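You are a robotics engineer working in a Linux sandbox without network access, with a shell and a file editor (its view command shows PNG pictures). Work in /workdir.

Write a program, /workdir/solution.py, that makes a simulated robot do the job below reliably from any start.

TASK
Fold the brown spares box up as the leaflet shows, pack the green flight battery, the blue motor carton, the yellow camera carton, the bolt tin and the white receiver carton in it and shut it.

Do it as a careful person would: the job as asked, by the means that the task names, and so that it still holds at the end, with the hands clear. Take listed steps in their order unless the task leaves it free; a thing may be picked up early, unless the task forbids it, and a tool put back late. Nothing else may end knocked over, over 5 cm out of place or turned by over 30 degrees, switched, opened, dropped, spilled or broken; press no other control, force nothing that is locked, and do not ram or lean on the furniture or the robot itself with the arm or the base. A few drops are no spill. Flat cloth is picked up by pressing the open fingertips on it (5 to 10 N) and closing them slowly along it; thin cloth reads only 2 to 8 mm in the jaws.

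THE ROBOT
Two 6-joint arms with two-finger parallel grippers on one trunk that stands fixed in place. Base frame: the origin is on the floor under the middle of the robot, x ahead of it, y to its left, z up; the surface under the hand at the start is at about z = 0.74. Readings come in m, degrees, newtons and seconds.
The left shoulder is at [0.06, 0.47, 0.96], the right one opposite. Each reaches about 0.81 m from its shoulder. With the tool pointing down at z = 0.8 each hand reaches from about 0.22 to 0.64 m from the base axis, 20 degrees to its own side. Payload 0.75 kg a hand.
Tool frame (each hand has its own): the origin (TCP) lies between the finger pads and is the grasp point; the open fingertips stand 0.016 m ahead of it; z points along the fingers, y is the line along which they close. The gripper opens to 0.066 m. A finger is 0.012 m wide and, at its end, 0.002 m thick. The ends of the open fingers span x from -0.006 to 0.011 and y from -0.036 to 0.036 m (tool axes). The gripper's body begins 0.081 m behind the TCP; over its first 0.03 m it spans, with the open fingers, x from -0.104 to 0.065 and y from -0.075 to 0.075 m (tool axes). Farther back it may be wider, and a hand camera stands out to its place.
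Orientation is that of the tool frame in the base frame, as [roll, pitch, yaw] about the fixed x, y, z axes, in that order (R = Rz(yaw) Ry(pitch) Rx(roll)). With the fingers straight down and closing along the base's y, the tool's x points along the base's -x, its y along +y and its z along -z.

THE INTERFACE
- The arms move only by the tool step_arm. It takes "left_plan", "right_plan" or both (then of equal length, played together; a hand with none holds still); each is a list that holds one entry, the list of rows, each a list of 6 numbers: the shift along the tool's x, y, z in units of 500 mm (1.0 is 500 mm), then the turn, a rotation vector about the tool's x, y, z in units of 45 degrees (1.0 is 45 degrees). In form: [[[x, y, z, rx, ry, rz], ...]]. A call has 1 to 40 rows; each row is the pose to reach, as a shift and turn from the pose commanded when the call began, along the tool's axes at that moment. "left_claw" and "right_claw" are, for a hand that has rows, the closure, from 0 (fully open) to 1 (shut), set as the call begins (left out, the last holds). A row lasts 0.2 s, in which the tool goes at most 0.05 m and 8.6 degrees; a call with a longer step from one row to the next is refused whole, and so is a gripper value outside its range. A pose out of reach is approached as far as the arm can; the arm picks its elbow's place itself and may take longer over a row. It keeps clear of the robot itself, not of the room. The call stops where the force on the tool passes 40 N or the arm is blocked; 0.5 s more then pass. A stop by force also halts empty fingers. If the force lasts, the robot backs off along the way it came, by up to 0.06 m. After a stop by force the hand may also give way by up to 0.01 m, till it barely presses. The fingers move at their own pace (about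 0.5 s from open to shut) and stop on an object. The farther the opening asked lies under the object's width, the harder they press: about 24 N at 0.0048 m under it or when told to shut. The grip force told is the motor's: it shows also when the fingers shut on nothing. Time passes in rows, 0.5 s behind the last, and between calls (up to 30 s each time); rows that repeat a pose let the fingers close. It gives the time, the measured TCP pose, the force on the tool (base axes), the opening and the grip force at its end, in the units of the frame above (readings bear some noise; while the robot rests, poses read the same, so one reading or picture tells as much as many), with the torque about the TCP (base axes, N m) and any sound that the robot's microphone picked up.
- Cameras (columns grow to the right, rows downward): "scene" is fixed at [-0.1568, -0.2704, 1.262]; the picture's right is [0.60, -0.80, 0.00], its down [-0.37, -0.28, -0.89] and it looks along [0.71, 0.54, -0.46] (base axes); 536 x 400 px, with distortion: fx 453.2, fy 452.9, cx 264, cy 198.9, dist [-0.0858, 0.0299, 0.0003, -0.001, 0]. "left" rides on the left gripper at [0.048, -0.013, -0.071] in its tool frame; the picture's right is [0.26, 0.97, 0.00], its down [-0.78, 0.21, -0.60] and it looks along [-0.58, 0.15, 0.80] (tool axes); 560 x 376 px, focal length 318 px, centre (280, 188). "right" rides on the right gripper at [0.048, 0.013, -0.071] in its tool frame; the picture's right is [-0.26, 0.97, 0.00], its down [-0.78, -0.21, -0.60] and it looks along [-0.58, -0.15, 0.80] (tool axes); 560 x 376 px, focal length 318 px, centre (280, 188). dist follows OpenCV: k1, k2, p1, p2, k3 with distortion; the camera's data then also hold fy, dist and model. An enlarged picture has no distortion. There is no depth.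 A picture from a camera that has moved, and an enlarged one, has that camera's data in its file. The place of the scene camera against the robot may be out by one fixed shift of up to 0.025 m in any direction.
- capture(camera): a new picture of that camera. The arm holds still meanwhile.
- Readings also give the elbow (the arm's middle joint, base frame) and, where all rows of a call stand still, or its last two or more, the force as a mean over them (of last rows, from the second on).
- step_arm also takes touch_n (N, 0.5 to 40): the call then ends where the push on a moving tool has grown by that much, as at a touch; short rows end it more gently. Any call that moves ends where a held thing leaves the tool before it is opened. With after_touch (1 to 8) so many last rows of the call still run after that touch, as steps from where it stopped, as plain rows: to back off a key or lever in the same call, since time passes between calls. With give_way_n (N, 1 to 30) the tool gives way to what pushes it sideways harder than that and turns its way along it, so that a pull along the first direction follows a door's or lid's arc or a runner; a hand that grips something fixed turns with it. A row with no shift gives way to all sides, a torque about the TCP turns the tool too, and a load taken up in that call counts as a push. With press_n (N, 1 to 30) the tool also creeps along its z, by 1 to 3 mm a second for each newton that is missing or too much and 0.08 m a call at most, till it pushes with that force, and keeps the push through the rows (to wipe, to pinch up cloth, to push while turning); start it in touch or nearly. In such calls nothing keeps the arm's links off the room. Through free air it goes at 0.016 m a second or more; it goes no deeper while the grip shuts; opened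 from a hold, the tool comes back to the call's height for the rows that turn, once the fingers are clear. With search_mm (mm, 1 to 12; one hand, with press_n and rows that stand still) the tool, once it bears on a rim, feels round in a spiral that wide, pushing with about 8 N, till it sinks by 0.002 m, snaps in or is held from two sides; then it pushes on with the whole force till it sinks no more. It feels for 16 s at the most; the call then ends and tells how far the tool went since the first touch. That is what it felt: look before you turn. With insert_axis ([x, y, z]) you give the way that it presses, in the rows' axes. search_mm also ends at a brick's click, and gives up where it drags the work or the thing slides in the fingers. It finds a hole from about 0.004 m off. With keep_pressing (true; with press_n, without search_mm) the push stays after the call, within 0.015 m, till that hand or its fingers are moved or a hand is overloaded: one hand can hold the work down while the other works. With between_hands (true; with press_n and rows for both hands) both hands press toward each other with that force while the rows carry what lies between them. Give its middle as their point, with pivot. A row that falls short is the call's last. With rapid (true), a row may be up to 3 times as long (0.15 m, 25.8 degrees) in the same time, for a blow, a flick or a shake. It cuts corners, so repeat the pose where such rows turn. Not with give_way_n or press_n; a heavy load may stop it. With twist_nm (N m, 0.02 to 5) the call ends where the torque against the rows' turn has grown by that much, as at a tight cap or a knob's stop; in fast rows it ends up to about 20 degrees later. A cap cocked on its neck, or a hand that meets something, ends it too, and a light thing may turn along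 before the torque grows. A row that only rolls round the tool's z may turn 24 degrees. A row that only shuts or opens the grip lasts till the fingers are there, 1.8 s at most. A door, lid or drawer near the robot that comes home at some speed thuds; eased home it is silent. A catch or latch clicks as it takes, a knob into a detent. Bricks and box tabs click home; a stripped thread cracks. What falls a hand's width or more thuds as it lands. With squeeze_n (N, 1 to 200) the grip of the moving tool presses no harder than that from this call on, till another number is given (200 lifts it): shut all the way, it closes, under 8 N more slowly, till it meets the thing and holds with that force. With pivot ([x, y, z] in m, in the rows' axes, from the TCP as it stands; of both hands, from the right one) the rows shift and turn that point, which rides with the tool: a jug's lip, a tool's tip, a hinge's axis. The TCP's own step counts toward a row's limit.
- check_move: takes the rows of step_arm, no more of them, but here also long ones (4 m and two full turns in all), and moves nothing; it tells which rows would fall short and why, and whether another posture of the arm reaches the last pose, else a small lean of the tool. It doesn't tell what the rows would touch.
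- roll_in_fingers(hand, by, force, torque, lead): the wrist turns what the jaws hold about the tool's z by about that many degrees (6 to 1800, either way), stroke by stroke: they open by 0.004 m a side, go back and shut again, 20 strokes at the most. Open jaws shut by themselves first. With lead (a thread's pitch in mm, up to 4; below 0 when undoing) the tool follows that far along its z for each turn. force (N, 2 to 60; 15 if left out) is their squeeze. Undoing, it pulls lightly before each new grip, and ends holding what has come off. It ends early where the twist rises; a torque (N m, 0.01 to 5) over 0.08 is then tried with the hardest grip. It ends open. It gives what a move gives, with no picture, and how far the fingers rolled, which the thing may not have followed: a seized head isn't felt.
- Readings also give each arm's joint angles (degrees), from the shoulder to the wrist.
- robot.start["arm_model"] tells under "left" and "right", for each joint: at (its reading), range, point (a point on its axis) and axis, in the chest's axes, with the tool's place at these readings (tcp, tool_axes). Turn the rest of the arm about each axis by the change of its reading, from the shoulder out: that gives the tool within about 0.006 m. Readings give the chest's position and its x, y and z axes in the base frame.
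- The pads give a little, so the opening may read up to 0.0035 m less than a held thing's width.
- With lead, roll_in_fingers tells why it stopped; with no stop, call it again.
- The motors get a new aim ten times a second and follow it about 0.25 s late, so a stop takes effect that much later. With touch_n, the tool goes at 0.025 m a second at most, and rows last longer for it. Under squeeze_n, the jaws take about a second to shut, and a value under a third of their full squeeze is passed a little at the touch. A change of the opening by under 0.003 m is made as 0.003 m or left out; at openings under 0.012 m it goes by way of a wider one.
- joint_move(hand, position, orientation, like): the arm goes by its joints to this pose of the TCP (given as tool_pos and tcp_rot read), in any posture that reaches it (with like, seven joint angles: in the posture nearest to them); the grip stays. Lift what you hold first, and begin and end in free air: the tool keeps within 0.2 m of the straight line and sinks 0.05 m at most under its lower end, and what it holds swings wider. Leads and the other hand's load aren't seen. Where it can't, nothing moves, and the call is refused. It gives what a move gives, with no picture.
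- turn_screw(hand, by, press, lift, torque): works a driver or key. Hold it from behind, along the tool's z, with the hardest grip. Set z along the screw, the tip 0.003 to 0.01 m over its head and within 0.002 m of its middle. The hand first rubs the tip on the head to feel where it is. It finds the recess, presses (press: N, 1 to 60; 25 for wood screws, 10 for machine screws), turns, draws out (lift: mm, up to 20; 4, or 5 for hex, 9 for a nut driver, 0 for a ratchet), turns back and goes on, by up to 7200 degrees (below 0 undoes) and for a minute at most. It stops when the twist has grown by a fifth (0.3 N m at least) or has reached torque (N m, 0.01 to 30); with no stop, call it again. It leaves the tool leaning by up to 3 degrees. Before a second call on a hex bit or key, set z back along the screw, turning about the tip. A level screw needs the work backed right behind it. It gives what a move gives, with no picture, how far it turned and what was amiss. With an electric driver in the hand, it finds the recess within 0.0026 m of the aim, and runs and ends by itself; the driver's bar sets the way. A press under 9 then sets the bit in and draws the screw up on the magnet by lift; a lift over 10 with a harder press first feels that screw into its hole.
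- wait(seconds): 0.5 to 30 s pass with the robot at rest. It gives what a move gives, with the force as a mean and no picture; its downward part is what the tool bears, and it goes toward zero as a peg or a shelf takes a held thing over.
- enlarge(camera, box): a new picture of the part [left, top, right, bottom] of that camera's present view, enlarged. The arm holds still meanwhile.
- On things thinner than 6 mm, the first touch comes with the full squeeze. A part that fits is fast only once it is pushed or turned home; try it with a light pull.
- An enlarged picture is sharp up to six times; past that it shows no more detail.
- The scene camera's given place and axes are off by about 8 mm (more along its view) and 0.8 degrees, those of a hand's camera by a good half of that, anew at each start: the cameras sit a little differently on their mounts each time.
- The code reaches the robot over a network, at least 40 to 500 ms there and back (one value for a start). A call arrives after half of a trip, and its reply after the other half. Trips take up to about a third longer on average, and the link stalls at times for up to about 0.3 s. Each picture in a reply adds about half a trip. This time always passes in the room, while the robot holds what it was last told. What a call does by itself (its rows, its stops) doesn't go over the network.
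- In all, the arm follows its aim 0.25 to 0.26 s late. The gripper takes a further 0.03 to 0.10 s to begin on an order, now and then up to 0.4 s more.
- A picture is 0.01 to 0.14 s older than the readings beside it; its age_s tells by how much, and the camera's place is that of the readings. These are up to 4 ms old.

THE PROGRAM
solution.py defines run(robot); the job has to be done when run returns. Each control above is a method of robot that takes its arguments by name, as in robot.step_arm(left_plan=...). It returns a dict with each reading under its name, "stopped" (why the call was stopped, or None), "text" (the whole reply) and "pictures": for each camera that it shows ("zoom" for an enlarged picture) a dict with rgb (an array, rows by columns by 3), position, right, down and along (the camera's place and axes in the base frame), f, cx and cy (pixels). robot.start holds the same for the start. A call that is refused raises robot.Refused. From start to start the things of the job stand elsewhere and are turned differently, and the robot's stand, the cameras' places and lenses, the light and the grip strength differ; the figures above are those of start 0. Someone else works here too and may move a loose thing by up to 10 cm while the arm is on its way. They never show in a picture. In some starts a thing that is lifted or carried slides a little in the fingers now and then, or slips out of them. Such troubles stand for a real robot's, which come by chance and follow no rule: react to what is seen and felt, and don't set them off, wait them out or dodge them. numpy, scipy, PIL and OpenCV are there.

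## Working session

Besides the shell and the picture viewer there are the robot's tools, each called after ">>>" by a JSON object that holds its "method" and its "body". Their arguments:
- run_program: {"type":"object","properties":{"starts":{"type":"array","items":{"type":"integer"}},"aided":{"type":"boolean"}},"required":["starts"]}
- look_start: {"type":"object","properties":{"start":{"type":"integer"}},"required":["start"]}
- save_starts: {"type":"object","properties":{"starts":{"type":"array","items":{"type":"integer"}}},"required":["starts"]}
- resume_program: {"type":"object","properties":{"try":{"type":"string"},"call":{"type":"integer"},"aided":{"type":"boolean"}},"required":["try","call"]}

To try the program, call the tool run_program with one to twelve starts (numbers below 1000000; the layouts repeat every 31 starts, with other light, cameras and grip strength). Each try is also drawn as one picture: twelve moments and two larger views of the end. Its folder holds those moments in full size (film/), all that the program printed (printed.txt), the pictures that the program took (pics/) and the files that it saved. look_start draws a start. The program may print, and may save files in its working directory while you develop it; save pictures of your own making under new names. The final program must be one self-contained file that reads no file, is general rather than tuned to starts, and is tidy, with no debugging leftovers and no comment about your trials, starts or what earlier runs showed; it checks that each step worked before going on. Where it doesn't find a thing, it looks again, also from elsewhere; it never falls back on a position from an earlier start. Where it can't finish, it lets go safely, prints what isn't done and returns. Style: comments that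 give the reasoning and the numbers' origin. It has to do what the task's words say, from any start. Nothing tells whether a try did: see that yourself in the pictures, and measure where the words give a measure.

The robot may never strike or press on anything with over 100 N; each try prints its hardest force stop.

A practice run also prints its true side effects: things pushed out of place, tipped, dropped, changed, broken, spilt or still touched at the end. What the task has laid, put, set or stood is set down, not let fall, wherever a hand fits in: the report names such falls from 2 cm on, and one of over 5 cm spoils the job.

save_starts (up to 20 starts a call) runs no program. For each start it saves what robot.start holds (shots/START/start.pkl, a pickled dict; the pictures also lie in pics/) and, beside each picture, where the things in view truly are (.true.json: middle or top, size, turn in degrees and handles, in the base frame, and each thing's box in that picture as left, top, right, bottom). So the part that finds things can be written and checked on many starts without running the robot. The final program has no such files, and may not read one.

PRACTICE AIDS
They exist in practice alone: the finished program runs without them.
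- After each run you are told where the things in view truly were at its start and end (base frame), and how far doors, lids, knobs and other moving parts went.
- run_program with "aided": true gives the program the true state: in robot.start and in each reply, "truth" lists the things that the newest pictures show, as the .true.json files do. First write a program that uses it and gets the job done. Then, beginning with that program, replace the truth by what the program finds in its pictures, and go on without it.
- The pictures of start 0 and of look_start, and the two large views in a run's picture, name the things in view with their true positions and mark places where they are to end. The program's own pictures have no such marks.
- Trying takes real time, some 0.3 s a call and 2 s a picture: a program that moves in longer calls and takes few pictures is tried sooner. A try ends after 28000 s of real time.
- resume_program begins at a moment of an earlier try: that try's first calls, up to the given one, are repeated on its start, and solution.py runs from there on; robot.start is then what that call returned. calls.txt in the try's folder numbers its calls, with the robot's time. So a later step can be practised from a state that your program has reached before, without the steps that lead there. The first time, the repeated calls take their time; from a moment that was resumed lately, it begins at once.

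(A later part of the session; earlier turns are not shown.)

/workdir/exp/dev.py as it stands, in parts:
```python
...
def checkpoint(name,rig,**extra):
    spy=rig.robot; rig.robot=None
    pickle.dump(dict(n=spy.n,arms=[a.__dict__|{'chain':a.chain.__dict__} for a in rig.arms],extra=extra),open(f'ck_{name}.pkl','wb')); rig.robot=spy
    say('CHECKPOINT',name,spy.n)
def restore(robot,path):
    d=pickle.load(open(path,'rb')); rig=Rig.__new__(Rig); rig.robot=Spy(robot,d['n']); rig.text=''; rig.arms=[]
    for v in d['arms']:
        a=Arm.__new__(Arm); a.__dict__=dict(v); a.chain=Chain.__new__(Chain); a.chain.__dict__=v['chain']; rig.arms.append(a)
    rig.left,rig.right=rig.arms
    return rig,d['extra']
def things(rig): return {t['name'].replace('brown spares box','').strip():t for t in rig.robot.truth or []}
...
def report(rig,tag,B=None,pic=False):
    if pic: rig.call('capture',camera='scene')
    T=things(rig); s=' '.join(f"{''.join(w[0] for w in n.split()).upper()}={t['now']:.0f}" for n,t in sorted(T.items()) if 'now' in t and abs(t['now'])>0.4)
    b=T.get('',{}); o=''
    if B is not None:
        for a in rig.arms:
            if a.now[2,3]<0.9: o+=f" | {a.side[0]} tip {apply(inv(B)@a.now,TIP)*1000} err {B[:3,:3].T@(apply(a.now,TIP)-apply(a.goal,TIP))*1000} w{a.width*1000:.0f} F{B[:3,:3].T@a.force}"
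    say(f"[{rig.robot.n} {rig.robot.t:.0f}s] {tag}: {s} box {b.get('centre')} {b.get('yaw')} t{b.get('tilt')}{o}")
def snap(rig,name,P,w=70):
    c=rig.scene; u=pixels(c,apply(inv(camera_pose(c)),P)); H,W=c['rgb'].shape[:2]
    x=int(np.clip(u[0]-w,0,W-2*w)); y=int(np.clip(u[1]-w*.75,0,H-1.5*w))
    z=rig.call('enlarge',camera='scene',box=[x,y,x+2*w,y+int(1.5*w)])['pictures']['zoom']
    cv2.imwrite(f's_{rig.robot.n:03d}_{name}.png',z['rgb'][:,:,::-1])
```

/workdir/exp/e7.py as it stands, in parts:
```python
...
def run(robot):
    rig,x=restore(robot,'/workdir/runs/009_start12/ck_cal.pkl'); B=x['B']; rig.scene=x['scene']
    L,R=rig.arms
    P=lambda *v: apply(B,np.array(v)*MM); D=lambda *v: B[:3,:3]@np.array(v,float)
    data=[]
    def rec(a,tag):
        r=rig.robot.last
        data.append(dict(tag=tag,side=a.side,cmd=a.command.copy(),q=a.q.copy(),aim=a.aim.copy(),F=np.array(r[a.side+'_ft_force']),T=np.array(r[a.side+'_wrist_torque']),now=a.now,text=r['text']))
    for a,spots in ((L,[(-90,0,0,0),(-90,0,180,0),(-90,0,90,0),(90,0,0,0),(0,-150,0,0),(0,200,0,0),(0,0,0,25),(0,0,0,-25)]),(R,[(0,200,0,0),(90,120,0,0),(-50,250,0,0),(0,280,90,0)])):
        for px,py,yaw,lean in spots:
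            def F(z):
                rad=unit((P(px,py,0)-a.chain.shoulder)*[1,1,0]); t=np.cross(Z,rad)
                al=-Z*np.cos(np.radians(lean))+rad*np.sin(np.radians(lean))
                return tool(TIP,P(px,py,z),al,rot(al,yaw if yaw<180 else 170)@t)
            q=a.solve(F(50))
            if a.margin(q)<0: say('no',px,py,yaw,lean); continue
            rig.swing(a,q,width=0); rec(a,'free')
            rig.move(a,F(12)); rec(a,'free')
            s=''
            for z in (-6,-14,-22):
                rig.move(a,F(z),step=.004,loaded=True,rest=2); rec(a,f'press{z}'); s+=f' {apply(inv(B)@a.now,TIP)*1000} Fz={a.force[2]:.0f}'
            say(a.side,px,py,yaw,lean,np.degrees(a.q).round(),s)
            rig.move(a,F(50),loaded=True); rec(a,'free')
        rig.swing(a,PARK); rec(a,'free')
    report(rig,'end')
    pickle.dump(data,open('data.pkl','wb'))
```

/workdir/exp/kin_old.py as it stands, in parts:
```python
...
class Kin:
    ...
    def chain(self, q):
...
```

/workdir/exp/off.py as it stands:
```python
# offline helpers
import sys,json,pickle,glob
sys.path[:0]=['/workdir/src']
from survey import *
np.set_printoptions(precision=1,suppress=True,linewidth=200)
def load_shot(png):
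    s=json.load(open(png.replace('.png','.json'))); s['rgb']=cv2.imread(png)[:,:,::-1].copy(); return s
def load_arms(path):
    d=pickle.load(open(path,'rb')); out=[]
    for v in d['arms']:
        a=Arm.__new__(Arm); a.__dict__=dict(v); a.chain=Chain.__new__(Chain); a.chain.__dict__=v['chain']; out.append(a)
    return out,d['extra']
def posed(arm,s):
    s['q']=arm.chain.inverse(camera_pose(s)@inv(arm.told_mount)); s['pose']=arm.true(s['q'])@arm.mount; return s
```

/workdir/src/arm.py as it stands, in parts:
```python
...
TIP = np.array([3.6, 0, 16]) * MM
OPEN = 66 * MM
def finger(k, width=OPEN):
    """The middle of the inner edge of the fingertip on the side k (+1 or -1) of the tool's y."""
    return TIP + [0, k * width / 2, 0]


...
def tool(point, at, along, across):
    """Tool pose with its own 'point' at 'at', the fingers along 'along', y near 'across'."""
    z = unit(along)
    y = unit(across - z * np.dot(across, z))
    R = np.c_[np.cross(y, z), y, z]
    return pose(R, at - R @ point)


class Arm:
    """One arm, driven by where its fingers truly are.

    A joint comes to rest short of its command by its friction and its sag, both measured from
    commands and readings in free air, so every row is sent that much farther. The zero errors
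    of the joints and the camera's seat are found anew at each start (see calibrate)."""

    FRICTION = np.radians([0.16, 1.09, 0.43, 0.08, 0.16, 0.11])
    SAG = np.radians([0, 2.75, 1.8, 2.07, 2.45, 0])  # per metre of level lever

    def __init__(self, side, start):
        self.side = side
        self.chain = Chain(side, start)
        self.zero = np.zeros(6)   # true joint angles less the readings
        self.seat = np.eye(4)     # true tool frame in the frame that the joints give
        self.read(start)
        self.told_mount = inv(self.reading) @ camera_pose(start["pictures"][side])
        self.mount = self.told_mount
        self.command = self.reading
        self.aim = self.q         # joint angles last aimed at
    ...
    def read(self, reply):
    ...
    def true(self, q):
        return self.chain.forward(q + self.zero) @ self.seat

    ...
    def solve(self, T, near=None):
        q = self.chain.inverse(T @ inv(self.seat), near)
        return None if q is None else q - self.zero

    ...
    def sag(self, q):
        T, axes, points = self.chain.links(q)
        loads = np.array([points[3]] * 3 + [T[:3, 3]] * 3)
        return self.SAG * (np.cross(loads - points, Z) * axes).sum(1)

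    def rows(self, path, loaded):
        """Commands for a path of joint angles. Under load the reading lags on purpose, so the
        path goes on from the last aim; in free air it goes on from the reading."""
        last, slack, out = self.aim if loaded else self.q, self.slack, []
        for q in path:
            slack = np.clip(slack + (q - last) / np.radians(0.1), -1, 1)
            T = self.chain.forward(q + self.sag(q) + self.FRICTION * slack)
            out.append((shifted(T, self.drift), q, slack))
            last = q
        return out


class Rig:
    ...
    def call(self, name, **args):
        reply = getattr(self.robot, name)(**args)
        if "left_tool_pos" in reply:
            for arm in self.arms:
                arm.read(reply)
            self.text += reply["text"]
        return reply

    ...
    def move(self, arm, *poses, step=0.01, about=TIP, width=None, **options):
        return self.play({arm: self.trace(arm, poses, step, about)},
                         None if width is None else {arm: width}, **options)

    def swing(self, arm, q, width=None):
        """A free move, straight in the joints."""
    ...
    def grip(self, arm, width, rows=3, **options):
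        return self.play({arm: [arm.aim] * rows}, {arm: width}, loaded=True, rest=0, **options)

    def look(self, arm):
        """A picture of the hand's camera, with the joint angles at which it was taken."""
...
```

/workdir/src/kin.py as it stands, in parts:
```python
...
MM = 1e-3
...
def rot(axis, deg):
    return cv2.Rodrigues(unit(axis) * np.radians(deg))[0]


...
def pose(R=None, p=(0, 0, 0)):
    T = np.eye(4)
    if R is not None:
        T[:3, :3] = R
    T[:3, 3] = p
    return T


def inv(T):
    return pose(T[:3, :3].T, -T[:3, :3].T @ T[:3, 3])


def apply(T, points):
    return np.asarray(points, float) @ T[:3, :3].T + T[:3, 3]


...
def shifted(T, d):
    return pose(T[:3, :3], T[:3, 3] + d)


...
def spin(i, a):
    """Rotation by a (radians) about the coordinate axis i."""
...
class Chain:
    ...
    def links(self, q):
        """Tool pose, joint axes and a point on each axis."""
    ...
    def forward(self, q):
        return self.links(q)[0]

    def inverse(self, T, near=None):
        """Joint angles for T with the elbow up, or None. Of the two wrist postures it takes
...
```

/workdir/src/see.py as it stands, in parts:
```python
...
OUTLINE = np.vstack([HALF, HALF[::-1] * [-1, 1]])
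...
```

```bash
cd /workdir && cat > /tmp/a.py <<'EOF'
import sys; sys.path[:0]=['/workdir/exp']
from off import *
np.set_printoptions(precision=2)
(L,R),x=load_arms('runs/009_start12/ck_cal.pkl'); B=x['B']
D=pickle.load(open('runs/014_start12/data.pkl','rb'))
rows=[]
for d in D:
    if 'stopped' in d['text'] or abs(d['q'][4])<0.3: continue
    a=L if d['side']=='left' else R
    qc=a.chain.inverse(d['cmd'],d['q'])
    T,ax,pt=a.chain.links(d['q'])
    tau=(np.cross(ax,T[:3,3]-pt)*d['F']).sum(1)+ax@d['T']
    rows.append((np.degrees(d['q']-qc+a.sag(d['q'])),tau,np.degrees(a.sag(d['q'])),d['tag'],d['side']))
for r in rows[:16]: print(r[3][:8].ljust(8),r[0],r[1])
E=np.array([r[0] for r in rows]);Tq=np.array([r[1] for r in rows]);S=np.array([r[2] for r in rows])
for j in range(6):
    A=np.c_[Tq[:,j],S[:,j],np.ones(len(E))]
    c=np.linalg.lstsq(A,E[:,j],rcond=None)[0]; print(j,'deg/Nm',c,'kp',57.3/c[0],'res',np.std(E[:,j]-A@c).round(3),'range',np.std(E[:,j]).round(2))
print(D[3]['text'])
EOF
python3 /tmp/a.py
```

```text
free     [-0.03 -1.21  0.59 -0.32 -0.07  0.18] [-0.09  1.86  5.01 -0.2   3.57 -0.01]
free     [ 0.12 -1.26 -0.21  0.05 -0.18 -0.08] [-0.22 -1.84 -1.62 -0.11 -0.44 -0.03]
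press-6  [ 0.09 -1.8   0.1   0.12  0.68 -0.21] [ 0.37 -2.45  2.71  0.01  3.39 -0.02]
press-14 [ 0.08 -2.33 -0.17  0.06  0.76 -0.03] [ 0.31 -7.6  -2.02  0.08  1.69 -0.03]
press-22 [ 0.03 -2.97 -0.3   0.16  1.26 -0.25] [ 0.13 -8.54 -0.13  0.01  3.62 -0.01]
free     [-0.02  1.23  0.45  0.03 -0.52  0.04] [ 0.07  3.07  1.44 -0.08 -0.26 -0.02]
free     [ 0.07  1.41 -0.64 -0.14  0.15  0.57] [-0.1  -0.91 -4.81  0.16 -3.4   0.06]
free     [-0.03 -1.19 -0.36  0.1  -0.01 -0.28] [-0.37 -2.07 -1.96 -0.06 -0.59 -0.04]
press-6  [-0.01 -1.68 -0.15  0.06  0.6  -0.21] [-0.05 -2.83  2.46 -0.07  3.13  0.03]
press-14 [ 0.04 -2.44  0.05 -0.14  0.84  0.21] [ 0.1  -4.53  2.46  0.05  3.88  0.02]
press-22 [ 0.06 -3.01 -0.25 -0.16  0.92  0.18] [-0.07 -9.63 -2.31 -0.03  2.09 -0.04]
free     [-0.06  1.32  0.41  0.01 -0.29  0.09] [-0.21  3.37  2.38 -0.11  0.4  -0.04]
free     [-0.18 -1.06  0.32  0.01 -0.09 -0.07] [-0.16  1.72  4.75 -0.15  3.13  0.01]
free     [-0.15 -0.99 -0.62  0.04  0.24 -0.07] [ 0.3  -2.69 -2.46  0.19 -0.78  0.01]
press-6  [-0.12 -1.58 -0.34  0.09  0.67 -0.23] [-0.13 -5.17 -1.48 -0.12  1.04 -0.03]
press-14 [-0.05 -2.43  0.07 -0.06  0.81 -0.09] [ 0.04 -5.5   1.68 -0.05  3.69 -0.02]
0 deg/Nm [-0.2   0.   -0.15] kp -292.65878944467454 res 0.328 range 0.33
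1 deg/Nm [0.18 1.9  1.13] kp 312.0788842950887 res 1.5 range 1.69
2 deg/Nm [ 0.24 -0.63  0.15] kp 241.75126041338294 res 0.983 range 1.18
3 deg/Nm [ 0.46 -3.21  0.51] kp 123.99835514959649 res 0.83 range 0.83
4 deg/Nm [ 0.08 -2.03 -0.57] kp 701.1091527417798 res 1.194 range 1.21
5 deg/Nm [ 6.29  0.   -0.41] kp 9.1065135296049 res 0.778 range 0.8
time: 98.9
left_tool_pos: [0.5426, 0.2066, 0.7608]
left_tcp_rot: [-176.6, 3.5, 156.3]
left_ft_force: [-5.7, 2.6, 17.3]
left_mean force: [-7.69, 4.0, 17.75]
left_wrist_torque: [0.39, 0.54, -0.06]
left_gripper_width: 0.0
left_grip_force: 24.6
left_joint angles: [27.5, 51.5, 0.0, 66.5, 3.8, 58.4, 1.7]
left_elbow: [0.3009, 0.3451, 1.1001]
right_tool_pos: [0.443, -0.4371, 1.1464]
right_tcp_rot: [-180.0, 10.9, -175.4]
right_ft_force: [3.7, 0.4, -2.4]
right_mean force: [3.42, 0.41, -1.86]
right_wrist_torque: [0.07, -0.17, -0.02]
right_gripper_width: 0.066
right_grip_force: 0.1
right_joint angles: [4.9, -0.2, 0.0, 74.3, 0.0, 95.1, 0.3]
right_elbow: [0.1181, -0.4649, 1.2601]
left joints allow a turn about the tool's z of: [170.0, -170.0]
chest position: [-0.0004, -0.0001, 0.96]
chest axes: [[1.0, 0.0, 0.0004], [0.0, 1.0, 0.0], [-0.0004, 0.0, 1.0]]
```

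```bash
cd /workdir && python3 - <<'EOF'
import re
s=open('src/arm.py').read()
s=s.replace('''    SAG = np.radians([0, 2.75, 1.8, 2.07, 2.45, 0])  # per metre of level lever
''','''    SAG = np.radians([0, 2.75, 1.8, 2.07, 2.45, 0])  # per metre of level lever
    STIFFNESS = np.array([100, 265, 230, 55, 50, 10.0])  # N m per radian
    press, press_at = 0.0, TIP  # newtons with which this point of the tool bears down
''')
s=s.replace('''    def rows(self, path, loaded):''','''    def lean(self, q):
        """How far each joint is to be sent beyond q for the hand to bear down."""
        T, axes, points = self.chain.links(q)
        return -self.press * np.cross(axes, apply(T, self.press_at) - points)[:, 2] / self.STIFFNESS

    def rows(self, path, loaded):''')
s=s.replace('''            T = self.chain.forward(q + self.sag(q) + self.FRICTION * slack)
''','''            if self.press:  # the shoulder then gives the force, and the contact its place
                slack[1] = 0
            T = self.chain.forward(q + self.sag(q) + self.lean(q) + self.FRICTION * slack)
''')
open('src/arm.py','w').write(s)
EOF
cat > exp/e6.py <<'EOF'
from dev import *
def run(robot):
    rig,x=restore(robot,'/workdir/runs/009_start12/ck_cal.pkl'); B=x['B']; rig.scene=x['scene']
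    L,R=rig.arms
    P=lambda *v: apply(B,np.array(v)*MM); D=lambda *v: B[:3,:3]@np.array(v,float)
    def F(xin,z,roll,w,sx=-1,y=0):
        a=np.radians(roll); out=D(sx*np.cos(a),0,np.sin(a)); al=D(sx*np.sin(a),0,-np.cos(a))
        return tool(finger(-1,w*MM),P(sx*xin,y,z),al,out)
    def rep(tag):
        M=inv(B)@L.now
        report(rig,f'{tag} in={apply(M,finger(-1,L.width))*1000} out={apply(M,finger(1,L.width))*1000} g={rig.robot.last.get("left_grip_force")}',B)
    rig.swing(L,L.solve(F(86,70,0,66))); rig.move(L,F(86,12,-2.5,66))
    rig.look(L); rep('above')
    rig.move(L,F(86,-2,-2.5,66),step=.003,loaded=True); rep('down')
    L.press=20; L.press_at=finger(-1)
    rig.move(L,F(86,-1,-2.5,66),step=.003,loaded=True,rest=3); rep('press')
    rig.grip(L,0,rows=6,squeeze_n=4); rep('closed'); rig.look(L)
    w=L.width*1000; xin=-apply(inv(B)@L.now,finger(-1,L.width))[0]*1000
    for roll in (0,4,10,20,30):
        rig.move(L,F(xin,-1,roll,w),step=.002,loaded=True); rep(f'{roll}')
    rig.look(L);snap(rig,'b',P(-120,0,0),50)
    checkpoint('a',rig,**x)
    rig.move(L,F(xin,-1,30,66),step=.003,loaded=True,width=66*MM); rep('open')
    rig.call('wait',seconds=5); report(rig,'waited')
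EOF
./b exp/e6.py
```

```text
(no output)
```

>>> {"method": "resume_program", "body": {"try": "runs/009_start12", "call": 32, "aided": true}}

```text
start 12: the program ran to its end; ended at 126 s after 16 calls; force stops 0; side effects: spares box is still touched; picture: runs/015_start12/film.png
truly, at the start (base frame, m): brown spares box middle [0.445, 0.226, 0.741], turned 173.0 degrees; green flight battery middle [0.484, -0.247, 0.76], turned -89.0 degrees; brown spares box inside top [0.445, 0.225, 0.743], turned 173.0 degrees; blue motor carton middle [0.355, -0.23, 0.759], turned -88.0 degrees; yellow camera carton middle [0.419, -0.283, 0.759], turned -97.0 degrees; bolt tin middle [0.544, -0.296, 0.756], turned -92.0 degrees; white receiver carton middle [0.591, -0.234, 0.756], turned -98.0 degrees; picking board middle [0.47, -0.259, 0.743], turned -92.0 degrees; brown spares box right lid wing middle [0.306, 0.009, 0.741], turned to 0.0 degrees (shut 90.0, open 0.0); brown spares box right back ear middle [0.31, 0.125, 0.741], turned to 0.0 degrees (shut 90.0, open 0.0); brown spares box lid flap middle [0.405, -0.108, 0.741], turned to 0.0 degrees (shut 90.0, open 0.0); brown spares box lid middle [0.418, -0.001, 0.741], turned to 0.0 degrees (shut 90.0, open 0.0); brown spares box back wall middle [0.431, 0.11, 0.741], turned to -0.0 degrees (shut 90.0, open 0.0); brown spares box right side middle [0.324, 0.241, 0.741], turned to 0.0 degrees (shut 90.0, open 0.0); video goggles middle [0.415, -0.49, 0.766], turned -90.0 degrees; purple antenna middle [0.539, -0.46, 0.773], turned -90.0 degrees
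truly, at the end (base frame, m): brown spares box middle [0.443, 0.23, 0.741], turned 173.0 degrees; green flight battery middle [0.484, -0.247, 0.76], turned -89.0 degrees; brown spares box inside top [0.443, 0.229, 0.743], turned 173.0 degrees; blue motor carton middle [0.355, -0.23, 0.759], turned -88.0 degrees; yellow camera carton middle [0.419, -0.283, 0.759], turned -97.0 degrees; bolt tin middle [0.544, -0.296, 0.756], turned -92.0 degrees; white receiver carton middle [0.591, -0.234, 0.756], turned -98.0 degrees; brown spares box left side middle [0.565, 0.216, 0.745], turned to 7.9 degrees (shut 90.0, open 0.0); brown spares box left back ear middle [0.551, 0.101, 0.745], turned to 0.1 degrees (shut 90.0, open 0.0); brown spares box left front ear middle [0.578, 0.333, 0.745], turned to -0.0 degrees (shut 90.0, open 0.0); brown spares box back wall middle [0.43, 0.114, 0.742], turned to 0.2 degrees (shut 90.0, open 0.0); brown spares box front wall middle [0.457, 0.347, 0.742], turned to 0.3 degrees (shut 90.0, open 0.0); brown spares box wall top middle [0.46, 0.376, 0.742], turned to -0.0 degrees (shut 90.0, open 0.0); brown spares box inner wall middle [0.463, 0.404, 0.742], turned to -0.0 degrees (shut 90.0, open 0.0); brown spares box left lid wing middle [0.528, -0.013, 0.742], turned to 0.1 degrees (shut 90.0, open 0.0); brown spares box right side middle [0.322, 0.244, 0.742], turned to 0.0 degrees (shut 90.0, open 0.0)
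truly, parts that move: brown spares box right lid wing turns from 90 (shut) to 0 (open) degrees: 0 at the start, 0 to 0 on the way, 0 at the end; brown spares box right back ear turns from 90 (shut) to 0 (open) degrees: 0 at the start, 0 to 0 on the way, 0 at the end; brown spares box lid flap turns from 90 (shut) to 0 (open) degrees: 0 at the start, 0 to 0 on the way, 0 at the end; brown spares box lid turns from 90 (shut) to 0 (open) degrees: 0 at the start, 0 to 0 on the way, 0 at the end; brown spares box back wall turns from 90 (shut) to 0 (open) degrees: -0 at the start, -0 to 0.2 on the way, 0.2 at the end; brown spares box right side turns from 90 (shut) to 0 (open) degrees: 0 at the start, 0 to 0 on the way, 0 at the end; brown spares box inner wall turns from 90 (shut) to 0 (open) degrees: -0 at the start, -0 to -0 on the way, -0 at the end; brown spares box wall top turns from 90 (shut) to 0 (open) degrees: -0 at the start, -0 to -0 on the way, -0 at the end
```

```bash
cd /workdir && ./l 2 500
```

```text
runs/015_start12
[35 96s] above in=[-86.7 0.4 12.5] out=[-152.6 0.5 9.8] g=None: box [0.445, 0.226, 0.741] 173.0 t0 | l tip [-119.6 0.4 11.1] err [-0.7 0.4 0.6] w66 F[19.2 -7.3 2.1]
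[36 98s] down in=[-88. 0.6 -0.2] out=[-154. 0.6 -2.6] g=0.0: box [0.445, 0.226, 0.741] 173.0 t0 | l tip [-121. 0.6 -1.4] err [-2. 0.6 2.1] w66 F[10.9 -2.8 3.3]
[37 99s] press in=[-88.6 1. -1.2] out=[-154.6 1.2 -3.1] g=0.0: box [0.445, 0.226, 0.741] 173.0 t0 | l tip [-121.6 1.1 -2.2] err [-2.6 1.1 0.3] w66 F[-16.7 7.3 15.5]
[38 106s] closed in=[-89.7 0.8 -1.4] out=[-146.9 1. -3.9] g=5.9: box [0.446, 0.226, 0.741] 173.0 t0 | l tip [-118.3 0.9 -2.7] err [ 0.7 0.9 -0.2] w57 F[10.6 -3.3 16.1]
[40 108s] 0 in=[-89.6 1.4 -1.2] out=[-146.9 1.6 -0.9] g=4.8: LS=3 box [0.446, 0.226, 0.741] 173.0 t0 | l tip [-118.2 1.5 -1.1] err [ 0.1 1.5 -0.1] w57 F[-15.9 6.3 17.2]
[41 109s] 4 in=[-89.6 1.3 -0.9] out=[-146.5 1.6 3. ] g=5.8: LS=7 box [0.446, 0.226, 0.741] 173.0 t0 | l tip [-118. 1.4 1. ] err [0.2 1.4 0. ] w57 F[-16.7 6.6 16.4]
[42 111s] 10 in=[-89.2 1.4 -0.8] out=[-145.1 1.6 8.9] g=3.9: LS=14 box [0.446, 0.226, 0.741] 173.0 t0 | l tip [-117.1 1.5 4.1] err [0.7 1.5 0.1] w57 F[-17.6 6.6 15.3]
[43 115s] 20 in=[-88.3 1. 0.1] out=[-140.6 1.1 18.7] g=3.4: LS=25 box [0.445, 0.227, 0.741] 173.0 t0 | l tip [-114.4 1.1 9.4] err [2.1 1.1 0.6] w56 F[-16.7 8.1 16.4]
[44 118s] 30 in=[-93.3 0.1 0.8] out=[-113.3 0.4 11.7] g=0.1: LS=8 box [0.449, 0.228, 0.741] 173.0 t0 | l tip [-103.3 0.2 6.2] err [11.2 0.2 -7.1] w23 F[-0.8 2.4 16.3]
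CHECKPOINT a 46
[47 120s] open in=[-86. -2.4 0.6] out=[-142.5 -2. 32.5] g=0.0: LS=8 box [0.443, 0.23, 0.741] 173.0 t0 | l tip [-114.3 -2.2 16.6] err [ 4. -2.2 1.1] w65 F[ 7.1 -2.9 17.3]
[48 126s] waited: LS=8 box [0.443, 0.23, 0.741] 173.0 t0
```

```bash
cd /workdir
cat > exp/e8.py <<'EOF'
from dev import *
def run(robot):
    rig,x=restore(robot,'/workdir/runs/015_start12/ck_a.pkl'); rig.scene=x['scene']
    B=shifted(x['B'],[.004,.002,0])
    L,R=rig.arms; L.press=20; L.press_at=finger(-1)
    P=lambda *v: apply(B,np.array(v)*MM); D=lambda *v: B[:3,:3]@np.array(v,float)
    def F(xin,z,roll,w,sx=-1,y=0):
        a=np.radians(roll); out=D(sx*np.cos(a),0,np.sin(a)); al=D(sx*np.sin(a),0,-np.cos(a))
        return tool(finger(-1,w*MM),P(sx*xin,y,z),al,out)
    def rep(tag):
        M=inv(B)@L.now
        report(rig,f'{tag} in={apply(M,finger(-1,L.width))*1000} out={apply(M,finger(1,L.width))*1000} g={rig.robot.last.get("left_grip_force")}')
    L.press=0
    rig.move(L,F(88,20,20,23)); rig.move(L,F(86,20,20,66),width=OPEN,rest=3); rig.look(L)
    for stage,rolls in enumerate(((10,20,30,40),(10,20,30,40),(10,20,30,40),(10,20,30,40))):
        rig.move(L,F(86,8,-1,66)); rig.move(L,F(86,-1,-1,66),step=.003); 
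        L.press=22; rig.move(L,F(86,-1,-1,66),loaded=True); rep(f'--- stage {stage}')
        rig.grip(L,0,rows=2,squeeze_n=7); rep('closed')
        for roll in rolls:
            L.press_at=finger(-1,L.width)
            rig.move(L,F(88,-1,roll,L.width*1000),step=.012,loaded=True); rep(f'{roll}')
        snap(rig,'b',P(-120,0,20),50)
        L.press=0; rig.move(L,F(86,8,30,L.width*1000),loaded=True)
        rig.move(L,F(86,8,20,66),width=OPEN,rest=3); rep('open'); rig.look(L)
        checkpoint(f's{stage}',rig,**x)
    rig.call('wait',seconds=5); report(rig,'waited')
EOF
./b exp/e8.py
```

```text
(no output)
```

>>> {"method": "resume_program", "body": {"try": "runs/015_start12", "call": 46, "aided": true}}

```text
start 12: the program ran to its end; ended at 213 s after 52 calls; force stops 0; side effects: none; picture: runs/016_start12/film.png
truly, at the start (base frame, m): brown spares box middle [0.445, 0.226, 0.741], turned 173.0 degrees; green flight battery middle [0.484, -0.247, 0.76], turned -89.0 degrees; brown spares box inside top [0.445, 0.225, 0.743], turned 173.0 degrees; blue motor carton middle [0.355, -0.23, 0.759], turned -88.0 degrees; yellow camera carton middle [0.419, -0.283, 0.759], turned -97.0 degrees; bolt tin middle [0.544, -0.296, 0.756], turned -92.0 degrees; white receiver carton middle [0.591, -0.234, 0.756], turned -98.0 degrees; picking board middle [0.47, -0.259, 0.743], turned -92.0 degrees; brown spares box right lid wing middle [0.306, 0.009, 0.741], turned to 0.0 degrees (shut 90.0, open 0.0); brown spares box right back ear middle [0.31, 0.125, 0.741], turned to 0.0 degrees (shut 90.0, open 0.0); brown spares box lid flap middle [0.405, -0.108, 0.741], turned to 0.0 degrees (shut 90.0, open 0.0); brown spares box lid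 middle [0.418, -0.001, 0.741], turned to 0.0 degrees (shut 90.0, open 0.0); brown spares box back wall middle [0.431, 0.11, 0.741], turned to -0.0 degrees (shut 90.0, open 0.0); brown spares box right side middle [0.324, 0.241, 0.741], turned to 0.0 degrees (shut 90.0, open 0.0); video goggles middle [0.415, -0.49, 0.766], turned -90.0 degrees; purple antenna middle [0.539, -0.46, 0.773], turned -90.0 degrees
truly, at the end (base frame, m): brown spares box middle [0.443, 0.23, 0.742], turned 172.0 degrees; green flight battery middle [0.484, -0.247, 0.76], turned -89.0 degrees; brown spares box inside top [0.442, 0.228, 0.743], turned 172.0 degrees; blue motor carton middle [0.355, -0.23, 0.759], turned -88.0 degrees; yellow camera carton middle [0.419, -0.283, 0.759], turned -97.0 degrees; bolt tin middle [0.544, -0.296, 0.756], turned -92.0 degrees; white receiver carton middle [0.591, -0.234, 0.756], turned -98.0 degrees; brown spares box left side middle [0.548, 0.216, 0.765], turned to 66.7 degrees (shut 90.0, open 0.0); brown spares box left back ear middle [0.533, 0.1, 0.765], turned to 0.1 degrees (shut 90.0, open 0.0); brown spares box left front ear middle [0.564, 0.332, 0.765], turned to -0.0 degrees (shut 90.0, open 0.0); brown spares box back wall middle [0.427, 0.113, 0.742], turned to 0.1 degrees (shut 90.0, open 0.0); brown spares box front wall middle [0.458, 0.346, 0.742], turned to -0.0 degrees (shut 90.0, open 0.0); brown spares box wall top middle [0.462, 0.375, 0.741], turned to 0.0 degrees (shut 90.0, open 0.0); brown spares box inner wall middle [0.465, 0.403, 0.741], turned to 0.0 degrees (shut 90.0, open 0.0); brown spares box left lid wing middle [0.523, -0.016, 0.742], turned to 0.2 degrees (shut 90.0, open 0.0); brown spares box right side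 middle [0.321, 0.246, 0.742], turned to 0.9 degrees (shut 90.0, open 0.0)
truly, parts that move: brown spares box right lid wing turns from 90 (shut) to 0 (open) degrees: 0 at the start, 0 to 0 on the way, 0 at the end; brown spares box right back ear turns from 90 (shut) to 0 (open) degrees: 0 at the start, 0 to 0 on the way, 0 at the end; brown spares box lid flap turns from 90 (shut) to 0 (open) degrees: 0 at the start, 0 to 0 on the way, 0 at the end; brown spares box lid turns from 90 (shut) to 0 (open) degrees: 0 at the start, 0 to 0 on the way, 0 at the end; brown spares box back wall turns from 90 (shut) to 0 (open) degrees: -0 at the start, -0.3 to 0.1 on the way, 0.1 at the end; brown spares box right side turns from 90 (shut) to 0 (open) degrees: 0 at the start, 0 to 1.1 on the way, 0.9 at the end; brown spares box inner wall turns from 90 (shut) to 0 (open) degrees: -0 at the start, -0 to -0 on the way, 0 at the end; brown spares box wall top turns from 90 (shut) to 0 (open) degrees: -0 at the start, -0 to -0 on the way, 0 at the end
```

```bash
cd /workdir && ./l 2 500
```

```text
runs/016_start12
[52 127s] --- stage 0 in=[-88.8 0.2 -1.3] out=[-154.8 0.3 -1.7] g=0.0: LS=6 box [0.457, 0.229, 0.741] 173.0 t0
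[53 133s] closed in=[-89. 0. -1.3] out=[-154.1 0.3 -1.7] g=7.4: LS=7 box [0.458, 0.229, 0.741] 173.0 t0
[54 134s] 10 in=[-88.3 0.3 -0.8] out=[-151.5 0.5 10.6] g=6.8: LS=20 box [0.457, 0.229, 0.741] 173.0 t0
[55 136s] 20 in=[-87. 0. -0.1] out=[-146. 0. 21.] g=4.7: LS=33 box [0.456, 0.23, 0.741] 173.0 t0
[56 138s] 30 in=[-86.4 0.4 0.4] out=[-138.9 0.3 30.6] g=6.4: LS=46 box [0.456, 0.23, 0.741] 173.0 t0
[57 140s] 40 in=[-86.7 1.7 1.4] out=[-131.3 1.6 38.8] g=6.4: LS=58 box [0.456, 0.23, 0.741] 173.0 t0
 STOP 59 stopped in row 4 (left hand): the held thing left the tool; the commanded pose is now the measured one
 TXT 59 stopped in row 4 (left hand): the held thing left the tool; the commanded pose is now the measured one
[60 144s] open in=[-90.9 2.6 19.3] out=[-152.5 2.1 42.3] g=0.0: LS=27 box [0.449, 0.231, 0.741] 173.0 t0
CHECKPOINT s0 61
[64 149s] --- stage 1 in=[-86.3 -0.3 -1.2] out=[-152.3 -0.1 -2.9] g=0.5: LS=27 box [0.449, 0.231, 0.741] 173.0 t0
[65 155s] closed in=[-90.8 -0.1 -1.2] out=[-141.5 0.3 -2.8] g=7.4: LS=28 box [0.453, 0.231, 0.741] 173.0 t0
[66 157s] 10 in=[-87.9 -0.6 -0.5] out=[-136.1 -0.4 7.3] g=7.4: LS=41 box [0.45, 0.232, 0.741] 173.0 t0
[67 158s] 20 in=[-85.1 -1.6 0.4] out=[-129.2 -1.4 15.3] g=6.4: LS=52 box [0.446, 0.233, 0.741] 174.0 t0
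[68 160s] 30 in=[-85.1 -1.5 0.9] out=[-124.2 -1.3 22.5] g=5.9: LS=64 box [0.446, 0.233, 0.741] 174.0 t0
[69 162s] 40 in=[-86. -0.4 1.9] out=[-118.8 -0.7 28.5] g=4.3: LS=74 box [0.445, 0.233, 0.741] 174.0 t0
 STOP 71 stopped in row 4 (left hand): the held thing left the tool; the commanded pose is now the measured one
 TXT 71 stopped in row 4 (left hand): the held thing left the tool; the commanded pose is now the measured one
[72 166s] open in=[-91.2 2.2 20. ] out=[-153.1 2.4 41.8] g=0.1: LS=37 RS=1 box [0.44, 0.231, 0.742] 174.0 t0
CHECKPOINT s1 73
[76 171s] --- stage 2 in=[-84.6 -1.2 -0.9] out=[-150.2 -0.8 -4.2] g=0.2: LS=37 RS=1 box [0.44, 0.231, 0.741] 174.0 t0
[77 177s] closed in=[-94.8 -0.7 -1.4] out=[-131.9 -0.3 -3.7] g=4.5: LS=37 RS=1 box [0.449, 0.23, 0.741] 173.0 t0
[78 178s] 10 in=[-86.6 -2.4 -0.4] out=[-117.6 -2.4 3.7] g=3.8: LS=57 RS=1 box [0.441, 0.232, 0.741] 174.0 t0
[79 180s] 20 in=[-85.1 -2.8 0.1] out=[-103.7 -2.8 5.7] g=4.8: LS=81 RS=1 box [0.44, 0.233, 0.741] 174.0 t0
[80 181s] 30 in=[-85.2 -2.9 0.6] out=[-87.6 -2.9 1.8] g=15.4: LS=111 RS=1 box [0.441, 0.234, 0.741] 174.0 t0
[81 182s] 40 in=[-83.8 -1.6 1.5] out=[-85.7 -1.6 3. ] g=14.5: LS=121 RS=1 box [0.44, 0.235, 0.741] 173.0 t0
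[84 186s] open in=[-91.2 1.6 20.3] out=[-152.9 2.1 42.1] g=0.0: LS=64 RS=1 box [0.443, 0.23, 0.742] 172.0 t0
CHECKPOINT s2 85
[88 192s] --- stage 3 in=[-83.5 -1.5 -1. ] out=[-148.8 -1.4 -4.5] g=0.0: LS=64 RS=1 box [0.443, 0.23, 0.742] 172.0 t0
[89 198s] closed in=[-100.4 -1. -1.5] out=[-120.1 -0.9 -3. ] g=4.3: LS=64 RS=1 box [0.457, 0.229, 0.741] 172.0 t0
[90 199s] 10 in=[-89.4 -3.2 -0.3] out=[-93.3 -3.1 0.2] g=5.7: LS=96 RS=1 box [0.446, 0.231, 0.741] 173.0 t0
[91 200s] 20 in=[-82.3 -4.7 0.1] out=[-85.2 -4.7 1. ] g=5.5: LS=104 RS=1 box [0.439, 0.233, 0.741] 174.0 t0
[92 202s] 30 in=[-82. -4.6 0.7] out=[-84.7 -4.6 2.1] g=6.3: LS=111 RS=1 box [0.438, 0.234, 0.741] 174.0 t0
[93 203s] 40 in=[-82.1 -3.2 1.5] out=[-84.5 -3.2 3.3] g=5.9: LS=120 RS=1 box [0.438, 0.234, 0.741] 174.0 t0
[96 207s] open in=[-90.5 1.7 19.6] out=[-152.8 2.3 41.6] g=0.0: LS=67 RS=1 box [0.443, 0.23, 0.742] 172.0 t0
CHECKPOINT s3 97
[98 213s] waited: LS=67 RS=1 box [0.443, 0.23, 0.742] 172.0 t0
```

```bash
cd /workdir
cat >> exp/dev.py <<'EOF'
def tracked(rig,B0,c0=(.445,.226),yaw0=173.):
    b=things(rig)['']; return pose(rot(Z,b['yaw']-yaw0)@B0[:3,:3],B0[:3,3]+[b['centre'][0]-c0[0],b['centre'][1]-c0[1],0])
EOF
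cat > exp/e9.py <<'EOF'
from dev import *
def run(robot):
    rig,x=restore(robot,'/workdir/runs/016_start12/ck_s3.pkl'); rig.scene=x['scene']
    B=tracked(rig,x['B'])
    L,R=rig.arms; L.press=0; L.press_at=finger(-1)
    P=lambda *v: apply(B,np.array(v)*MM); D=lambda *v: B[:3,:3]@np.array(v,float)
    def F(xin,z,roll,w,sx=-1,y=0):
        a=np.radians(roll); out=D(sx*np.cos(a),0,np.sin(a)); al=D(sx*np.sin(a),0,-np.cos(a))
        return tool(finger(-1,w*MM),P(sx*xin,y,z),al,out)
    def rep(tag):
        M=inv(B)@L.now
        report(rig,f'{tag} in={apply(M,finger(-1,L.width))*1000} out={apply(M,finger(1,L.width))*1000} g={rig.robot.last.get("left_grip_force")}')
    # a: hold
    rig.move(L,F(88,10,10,66)); rig.move(L,F(88,10,10,30),width=30*MM,squeeze_n=200); rig.move(L,F(88,0,10,30),step=.004)
    L.press=20
    for w,roll in ((22,15),(14,20),(8,30)):
        L.press_at=finger(-1,w*MM); rig.move(L,F(88,0,roll,w),width=w*MM,loaded=True); rep(f'w{w}')
    rig.call('wait',seconds=30); rig.call('wait',seconds=30); rep('held 60')
    L.press=0; rig.move(L,F(88,10,10,8),width=50*MM,loaded=True); rig.move(L,F(80,10,10,66),width=OPEN); rep('released')
    rig.call('wait',seconds=20); rep('20 s later')
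    # b: push back by opening
    B=tracked(rig,x['B'])
    rig.move(L,F(70,70,0,66)); rig.move(L,F(70,70,0,4),width=4*MM,rest=3); rig.move(L,F(65,70,0,4),F(65,20,5,4),F(72,10,5,4)); rig.move(L,F(72,0,5,4),step=.004); L.press=20
    for w in (4,14,24,34,44,54,66):
        L.press_at=finger(-1,w*MM); rig.move(L,F(72,0,5,w),width=w*MM,loaded=True); rep(f'w{w}')
    for w in (54,44,34,24,14,4):
        L.press_at=finger(-1,w*MM); rig.move(L,F(72,0,5,w),width=w*MM,loaded=True)
    L.press=0; rig.move(L,F(60,20,5,4),F(60,70,5,4),loaded=True); rep('after reverse')
    checkpoint('rev',rig,**x)
    # c: flatten
    B=tracked(rig,x['B'])
    rig.move(L,F(75,70,0,66),width=OPEN,rest=2); rig.move(L,F(75,25,5,66),F(46,25,20,66),F(46,8,20,66)); rig.move(L,F(46,0,20,66),step=.004); L.press=22; rep('anchored')
    for w,roll in ((66,25),(58,32),(50,35),(42,35),(34,35),(26,35),(20,30),(20,20),(20,10),(20,0),(20,-8)):
        L.press_at=finger(-1,w*MM); rig.move(L,F(46,0,roll,w),width=w*MM,loaded=True); rep(f'w{w} r{roll}')
    snap(rig,'flat',P(-80,0,20),50)
    L.press=0; rig.move(L,F(46,10,10,20),F(70,60,10,20),F(110,80,10,20),loaded=True); rep('released'); rig.call('wait',seconds=10); rep('later')
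    snap(rig,'flat',P(-80,0,20),50)
    checkpoint('flat',rig,**x)
EOF
./b exp/e9.py
```

```text
(no output)
```

>>> {"method": "resume_program", "body": {"try": "runs/016_start12", "call": 97, "aided": true}}

```text
start 12: the program ran to its end; ended at 361 s after 47 calls; force stops 0; side effects: none; picture: runs/017_start12/film.png
truly, at the start (base frame, m): brown spares box middle [0.445, 0.226, 0.741], turned 173.0 degrees; green flight battery middle [0.484, -0.247, 0.76], turned -89.0 degrees; brown spares box inside top [0.445, 0.225, 0.743], turned 173.0 degrees; blue motor carton middle [0.355, -0.23, 0.759], turned -88.0 degrees; yellow camera carton middle [0.419, -0.283, 0.759], turned -97.0 degrees; bolt tin middle [0.544, -0.296, 0.756], turned -92.0 degrees; white receiver carton middle [0.591, -0.234, 0.756], turned -98.0 degrees; picking board middle [0.47, -0.259, 0.743], turned -92.0 degrees; brown spares box right lid wing middle [0.306, 0.009, 0.741], turned to 0.0 degrees (shut 90.0, open 0.0); brown spares box right back ear middle [0.31, 0.125, 0.741], turned to 0.0 degrees (shut 90.0, open 0.0); brown spares box lid flap middle [0.405, -0.108, 0.741], turned to 0.0 degrees (shut 90.0, open 0.0); brown spares box lid middle [0.418, -0.001, 0.741], turned to 0.0 degrees (shut 90.0, open 0.0); brown spares box back wall middle [0.431, 0.11, 0.741], turned to -0.0 degrees (shut 90.0, open 0.0); brown spares box right side middle [0.324, 0.241, 0.741], turned to 0.0 degrees (shut 90.0, open 0.0); video goggles middle [0.415, -0.49, 0.766], turned -90.0 degrees; purple antenna middle [0.539, -0.46, 0.773], turned -90.0 degrees
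truly, at the end (base frame, m): brown spares box middle [0.462, 0.237, 0.741], turned 168.0 degrees; green flight battery middle [0.484, -0.247, 0.76], turned -89.0 degrees; brown spares box inside top [0.461, 0.235, 0.743], turned 168.0 degrees; blue motor carton middle [0.355, -0.23, 0.759], turned -88.0 degrees; yellow camera carton middle [0.419, -0.283, 0.759], turned -97.0 degrees; bolt tin middle [0.544, -0.296, 0.756], turned -92.0 degrees; white receiver carton middle [0.591, -0.234, 0.756], turned -98.0 degrees; brown spares box left side middle [0.571, 0.214, 0.762], turned to 52.9 degrees (shut 90.0, open 0.0); brown spares box left back ear middle [0.547, 0.099, 0.762], turned to 0.0 degrees (shut 90.0, open 0.0); brown spares box left front ear middle [0.596, 0.328, 0.762], turned to -0.0 degrees (shut 90.0, open 0.0); brown spares box back wall middle [0.437, 0.122, 0.741], turned to -0.0 degrees (shut 90.0, open 0.0); brown spares box front wall middle [0.486, 0.352, 0.742], turned to 0.0 degrees (shut 90.0, open 0.0); brown spares box wall top middle [0.492, 0.38, 0.742], turned to 0.0 degrees (shut 90.0, open 0.0); brown spares box inner wall middle [0.498, 0.408, 0.742], turned to -0.0 degrees (shut 90.0, open 0.0); brown spares box left lid wing middle [0.523, -0.014, 0.742], turned to 0.4 degrees (shut 90.0, open 0.0); brown spares box right side middle [0.342, 0.262, 0.742], turned to 0.6 degrees (shut 90.0, open 0.0)
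truly, parts that move: brown spares box right lid wing turns from 90 (shut) to 0 (open) degrees: 0 at the start, 0 to 0 on the way, 0 at the end; brown spares box right back ear turns from 90 (shut) to 0 (open) degrees: 0 at the start, 0 to 0.6 on the way, 0.5 at the end; brown spares box lid flap turns from 90 (shut) to 0 (open) degrees: 0 at the start, 0 to 0 on the way, 0 at the end; brown spares box lid turns from 90 (shut) to 0 (open) degrees: 0 at the start, 0 to 0 on the way, -0 at the end; brown spares box back wall turns from 90 (shut) to 0 (open) degrees: -0 at the start, -0.3 to 0.1 on the way, -0 at the end; brown spares box right side turns from 90 (shut) to 0 (open) degrees: 0 at the start, 0 to 1.1 on the way, 0.6 at the end; brown spares box left side turns from 90 (shut) to 0 (open) degrees: 7.9 at the start, 6.5 to 121 on the way, 52.9 at the end; brown spares box left back ear turns from 90 (shut) to 0 (open) degrees: 0.1 at the start, 0 to 0.1 on the way, 0 at the end
```

```bash
cd /workdir && ./l 2 500
```

```text
runs/017_start12
[101 212s] w22 in=[-81.9 -2.6 0.1] out=[-102.8 -2.5 4.6] g=0.0: LS=75 RS=1 box [0.431, 0.234, 0.741] 173.0 t0
[102 214s] w14 in=[-82.1 -2.7 0.2] out=[-95.3 -2.7 4.3] g=0.0: LS=89 RS=1 box [0.431, 0.235, 0.741] 173.0 t0
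[103 215s] w8 in=[-82.9 -2.4 1.1] out=[-88.7 -2.3 4.1] g=0.0: LS=107 RS=1 box [0.433, 0.235, 0.741] 173.0 t0
[105 276s] held 60 in=[-80.2 -3.4 1. ] out=[-86. -3.4 4. ] g=0.1: LS=107 RS=1 box [0.431, 0.236, 0.741] 173.0 t0
[107 280s] released in=[-84.6 2.8 22.4] out=[-149.7 3.1 33.1] g=0.0: LS=64 box [0.423, 0.237, 0.741] 172.0 t0
[108 300s] 20 s later in=[-86.1 2.1 22.2] out=[-151.3 2.1 32.9] g=0.0: LS=62 box [0.424, 0.237, 0.741] 172.0 t0
[113 310s] w4 in=[-65. -3.5 -0. ] out=[-69.5 -3.4 0.2] g=0.1: LS=62 RS=1 box [0.424, 0.237, 0.741] 172.0 t0
[114 311s] w14 in=[-62.5 -3.5 0. ] out=[-77.2 -3.5 0.5] g=0.5: LS=62 RS=1 box [0.421, 0.237, 0.741] 172.0 t0
[115 312s] w24 in=[-63.5 -3.1 -0. ] out=[-87.2 -2.9 0.7] g=0.7: LS=62 RS=1 box [0.423, 0.237, 0.741] 172.0 t0
[116 313s] w34 in=[-63.6 -2.5 0.2] out=[-97.5 -2.3 1.3] g=0.1: LS=62 RS=1 box [0.429, 0.237, 0.741] 171.0 t0
[117 314s] w44 in=[-65.3 -2.3 0.1] out=[-108.8 -1.9 1.6] g=0.0: LS=58 RS=1 box [0.439, 0.237, 0.741] 170.0 t0
[118 315s] w54 in=[-65.8 -2.4 0. ] out=[-119.1 -1.8 2.1] g=0.0: LS=55 RBE=1 RS=1 box [0.449, 0.237, 0.741] 169.0 t0
[119 316s] w66 in=[-65.2 -2.2 0.3] out=[-131.2 -1.6 2.9] g=0.0: FW=1 LS=52 RBE=1 RS=1 box [0.461, 0.236, 0.741] 168.0 t0
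[126 325s] after reverse in=[-65.4 3. 81.9] out=[-69.9 3. 82.2] g=0.0: LS=53 RBE=0 RS=1 box [0.458, 0.238, 0.741] 168.0 t0
CHECKPOINT rev 126
[129 332s] anchored in=[-51. 1.7 12.3] out=[-112.9 2.2 34.4] g=0.1: LS=53 RBE=0 RS=1 box [0.458, 0.238, 0.741] 168.0 t0
[130 334s] w66 r25 in=[-39.3 -3.2 0.8] out=[-99. -2.8 24.5] g=0.0: LS=53 RBE=0 RS=1 box [0.458, 0.238, 0.741] 168.0 t0
[131 335s] w58 r32 in=[-40.3 -3.2 1.2] out=[-90. -2.6 29. ] g=0.0: LS=53 RBE=0 RS=1 box [0.458, 0.238, 0.741] 168.0 t0
[132 336s] w50 r35 in=[-40.9 -3.5 1.9] out=[-81.8 -3.1 27.7] g=0.2: LS=53 RS=1 box [0.459, 0.239, 0.741] 168.0 t0
[133 337s] w42 r35 in=[-41.6 -3.3 1.8] out=[-75.9 -2.8 23.3] g=0.0: LS=53 RBE=0 RS=1 box [0.459, 0.239, 0.741] 168.0 t0
[134 338s] w34 r35 in=[-41.5 -3.6 1.9] out=[-68.4 -3.3 18.8] g=0.1: LS=53 RS=1 box [0.459, 0.239, 0.741] 168.0 t0
[135 339s] w26 r35 in=[-41.6 -3.5 1.8] out=[-62.2 -3.3 14.7] g=0.1: LS=53 RS=1 box [0.459, 0.239, 0.741] 168.0 t0
[136 341s] w20 r30 in=[-38.6 -4.3 1.6] out=[-55.6 -4.2 10.4] g=0.0: LS=53 RS=1 box [0.457, 0.24, 0.741] 168.0 t0
[137 342s] w20 r20 in=[-37. -5.1 0.9] out=[-55.7 -4.9 6.5] g=0.0: LS=53 RBE=0 RS=1 box [0.455, 0.241, 0.741] 169.0 t0
[138 343s] w20 r10 in=[-36.8 -5.3 0.2] out=[-56.8 -5.2 2.6] g=0.0: LS=53 RBE=0 RS=1 box [0.455, 0.241, 0.741] 169.0 t0
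[139 344s] w20 r0 in=[-39.5 -4.3 0.3] out=[-59.3 -4.2 -0.6] g=0.1: LS=53 RBE=0 RS=1 box [0.456, 0.24, 0.741] 168.0 t0
[140 346s] w20 r-8 in=[-44. -3.2 2.4] out=[-63.2 -3.1 -0.9] g=0.1: LS=53 RBE=0 RS=1 box [0.46, 0.238, 0.741] 168.0 t0
[142 350s] released in=[-116. 1.8 92. ] out=[-135.8 1.8 95.2] g=0.1: LS=53 RS=1 box [0.462, 0.237, 0.741] 168.0 t0
[143 361s] later in=[-117.2 1.7 92.3] out=[-137. 1.7 95.6] g=0.1: LS=53 RS=1 box [0.462, 0.237, 0.741] 168.0 t0
CHECKPOINT flat 144
```

```bash
cd /workdir
cat > /tmp/a.py <<'EOF'
import sys; sys.path[:0]=['/workdir/exp']
from off import *
import collections
names=collections.Counter()
W,H=250,300; S=200
img=np.full((H*4,W*8,3),255,np.uint8)
for s in range(31):
    T={}
    for f in glob.glob(f'shots/{s}/pics/*.true.json'):
        d=json.load(open(f))
        for t in (d if isinstance(d,list) else d['things']):
            if 'centre' in t and 'size' in t: T[(t['name'],tuple(np.round(t['centre'],2)))]=t
    ox,oy=(s%8)*W,(s//8)*H
    px=lambda p:(int(ox+p[0]*S+20),int(oy+H/2-p[1]*S*0.95+15))
    for (n,_),t in T.items():
        names[n]+=1
        R=spin(2,np.radians(t.get('yaw',0)))[:2,:2]
        pts=OUTLINE if n=='brown spares box' else np.array([(-1,-1),(1,-1),(1,1),(-1,1)])*np.array(t['size'][:2])/2
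        col=(0,100,200) if 'spares' in n else (200,0,0) if 'shirt' in n else (0,0,255) if 'leaf' in n else (90,90,90)
        cv2.polylines(img,[np.array([px(p) for p in pts@R.T+t['centre'][:2]])],True,col,1)
    for y in(.47,-.47): cv2.circle(img,px((.06,y)),3,(0,0,0),-1); cv2.ellipse(img,px((.06,y)),(int(.59*S),int(.59*S*.95)),0,0 if y>0 else -90,90 if y>0 else 0,(0,200,0),1)
    cv2.putText(img,str(s),(ox+5,oy+15),0,.5,(0,0,0))
cv2.imwrite('m0.png',img); print(names)
EOF
python3 /tmp/a.py
```

```text
Counter({'brown spares box': 31, 'green flight battery': 31, 'blue motor carton': 31, 'yellow camera carton': 31, 'bolt tin': 31, 'white receiver carton': 31, 'picking board': 28, 'video goggles': 19, 'purple antenna': 13, 'black tray': 2, 'antenna holder': 2})
```

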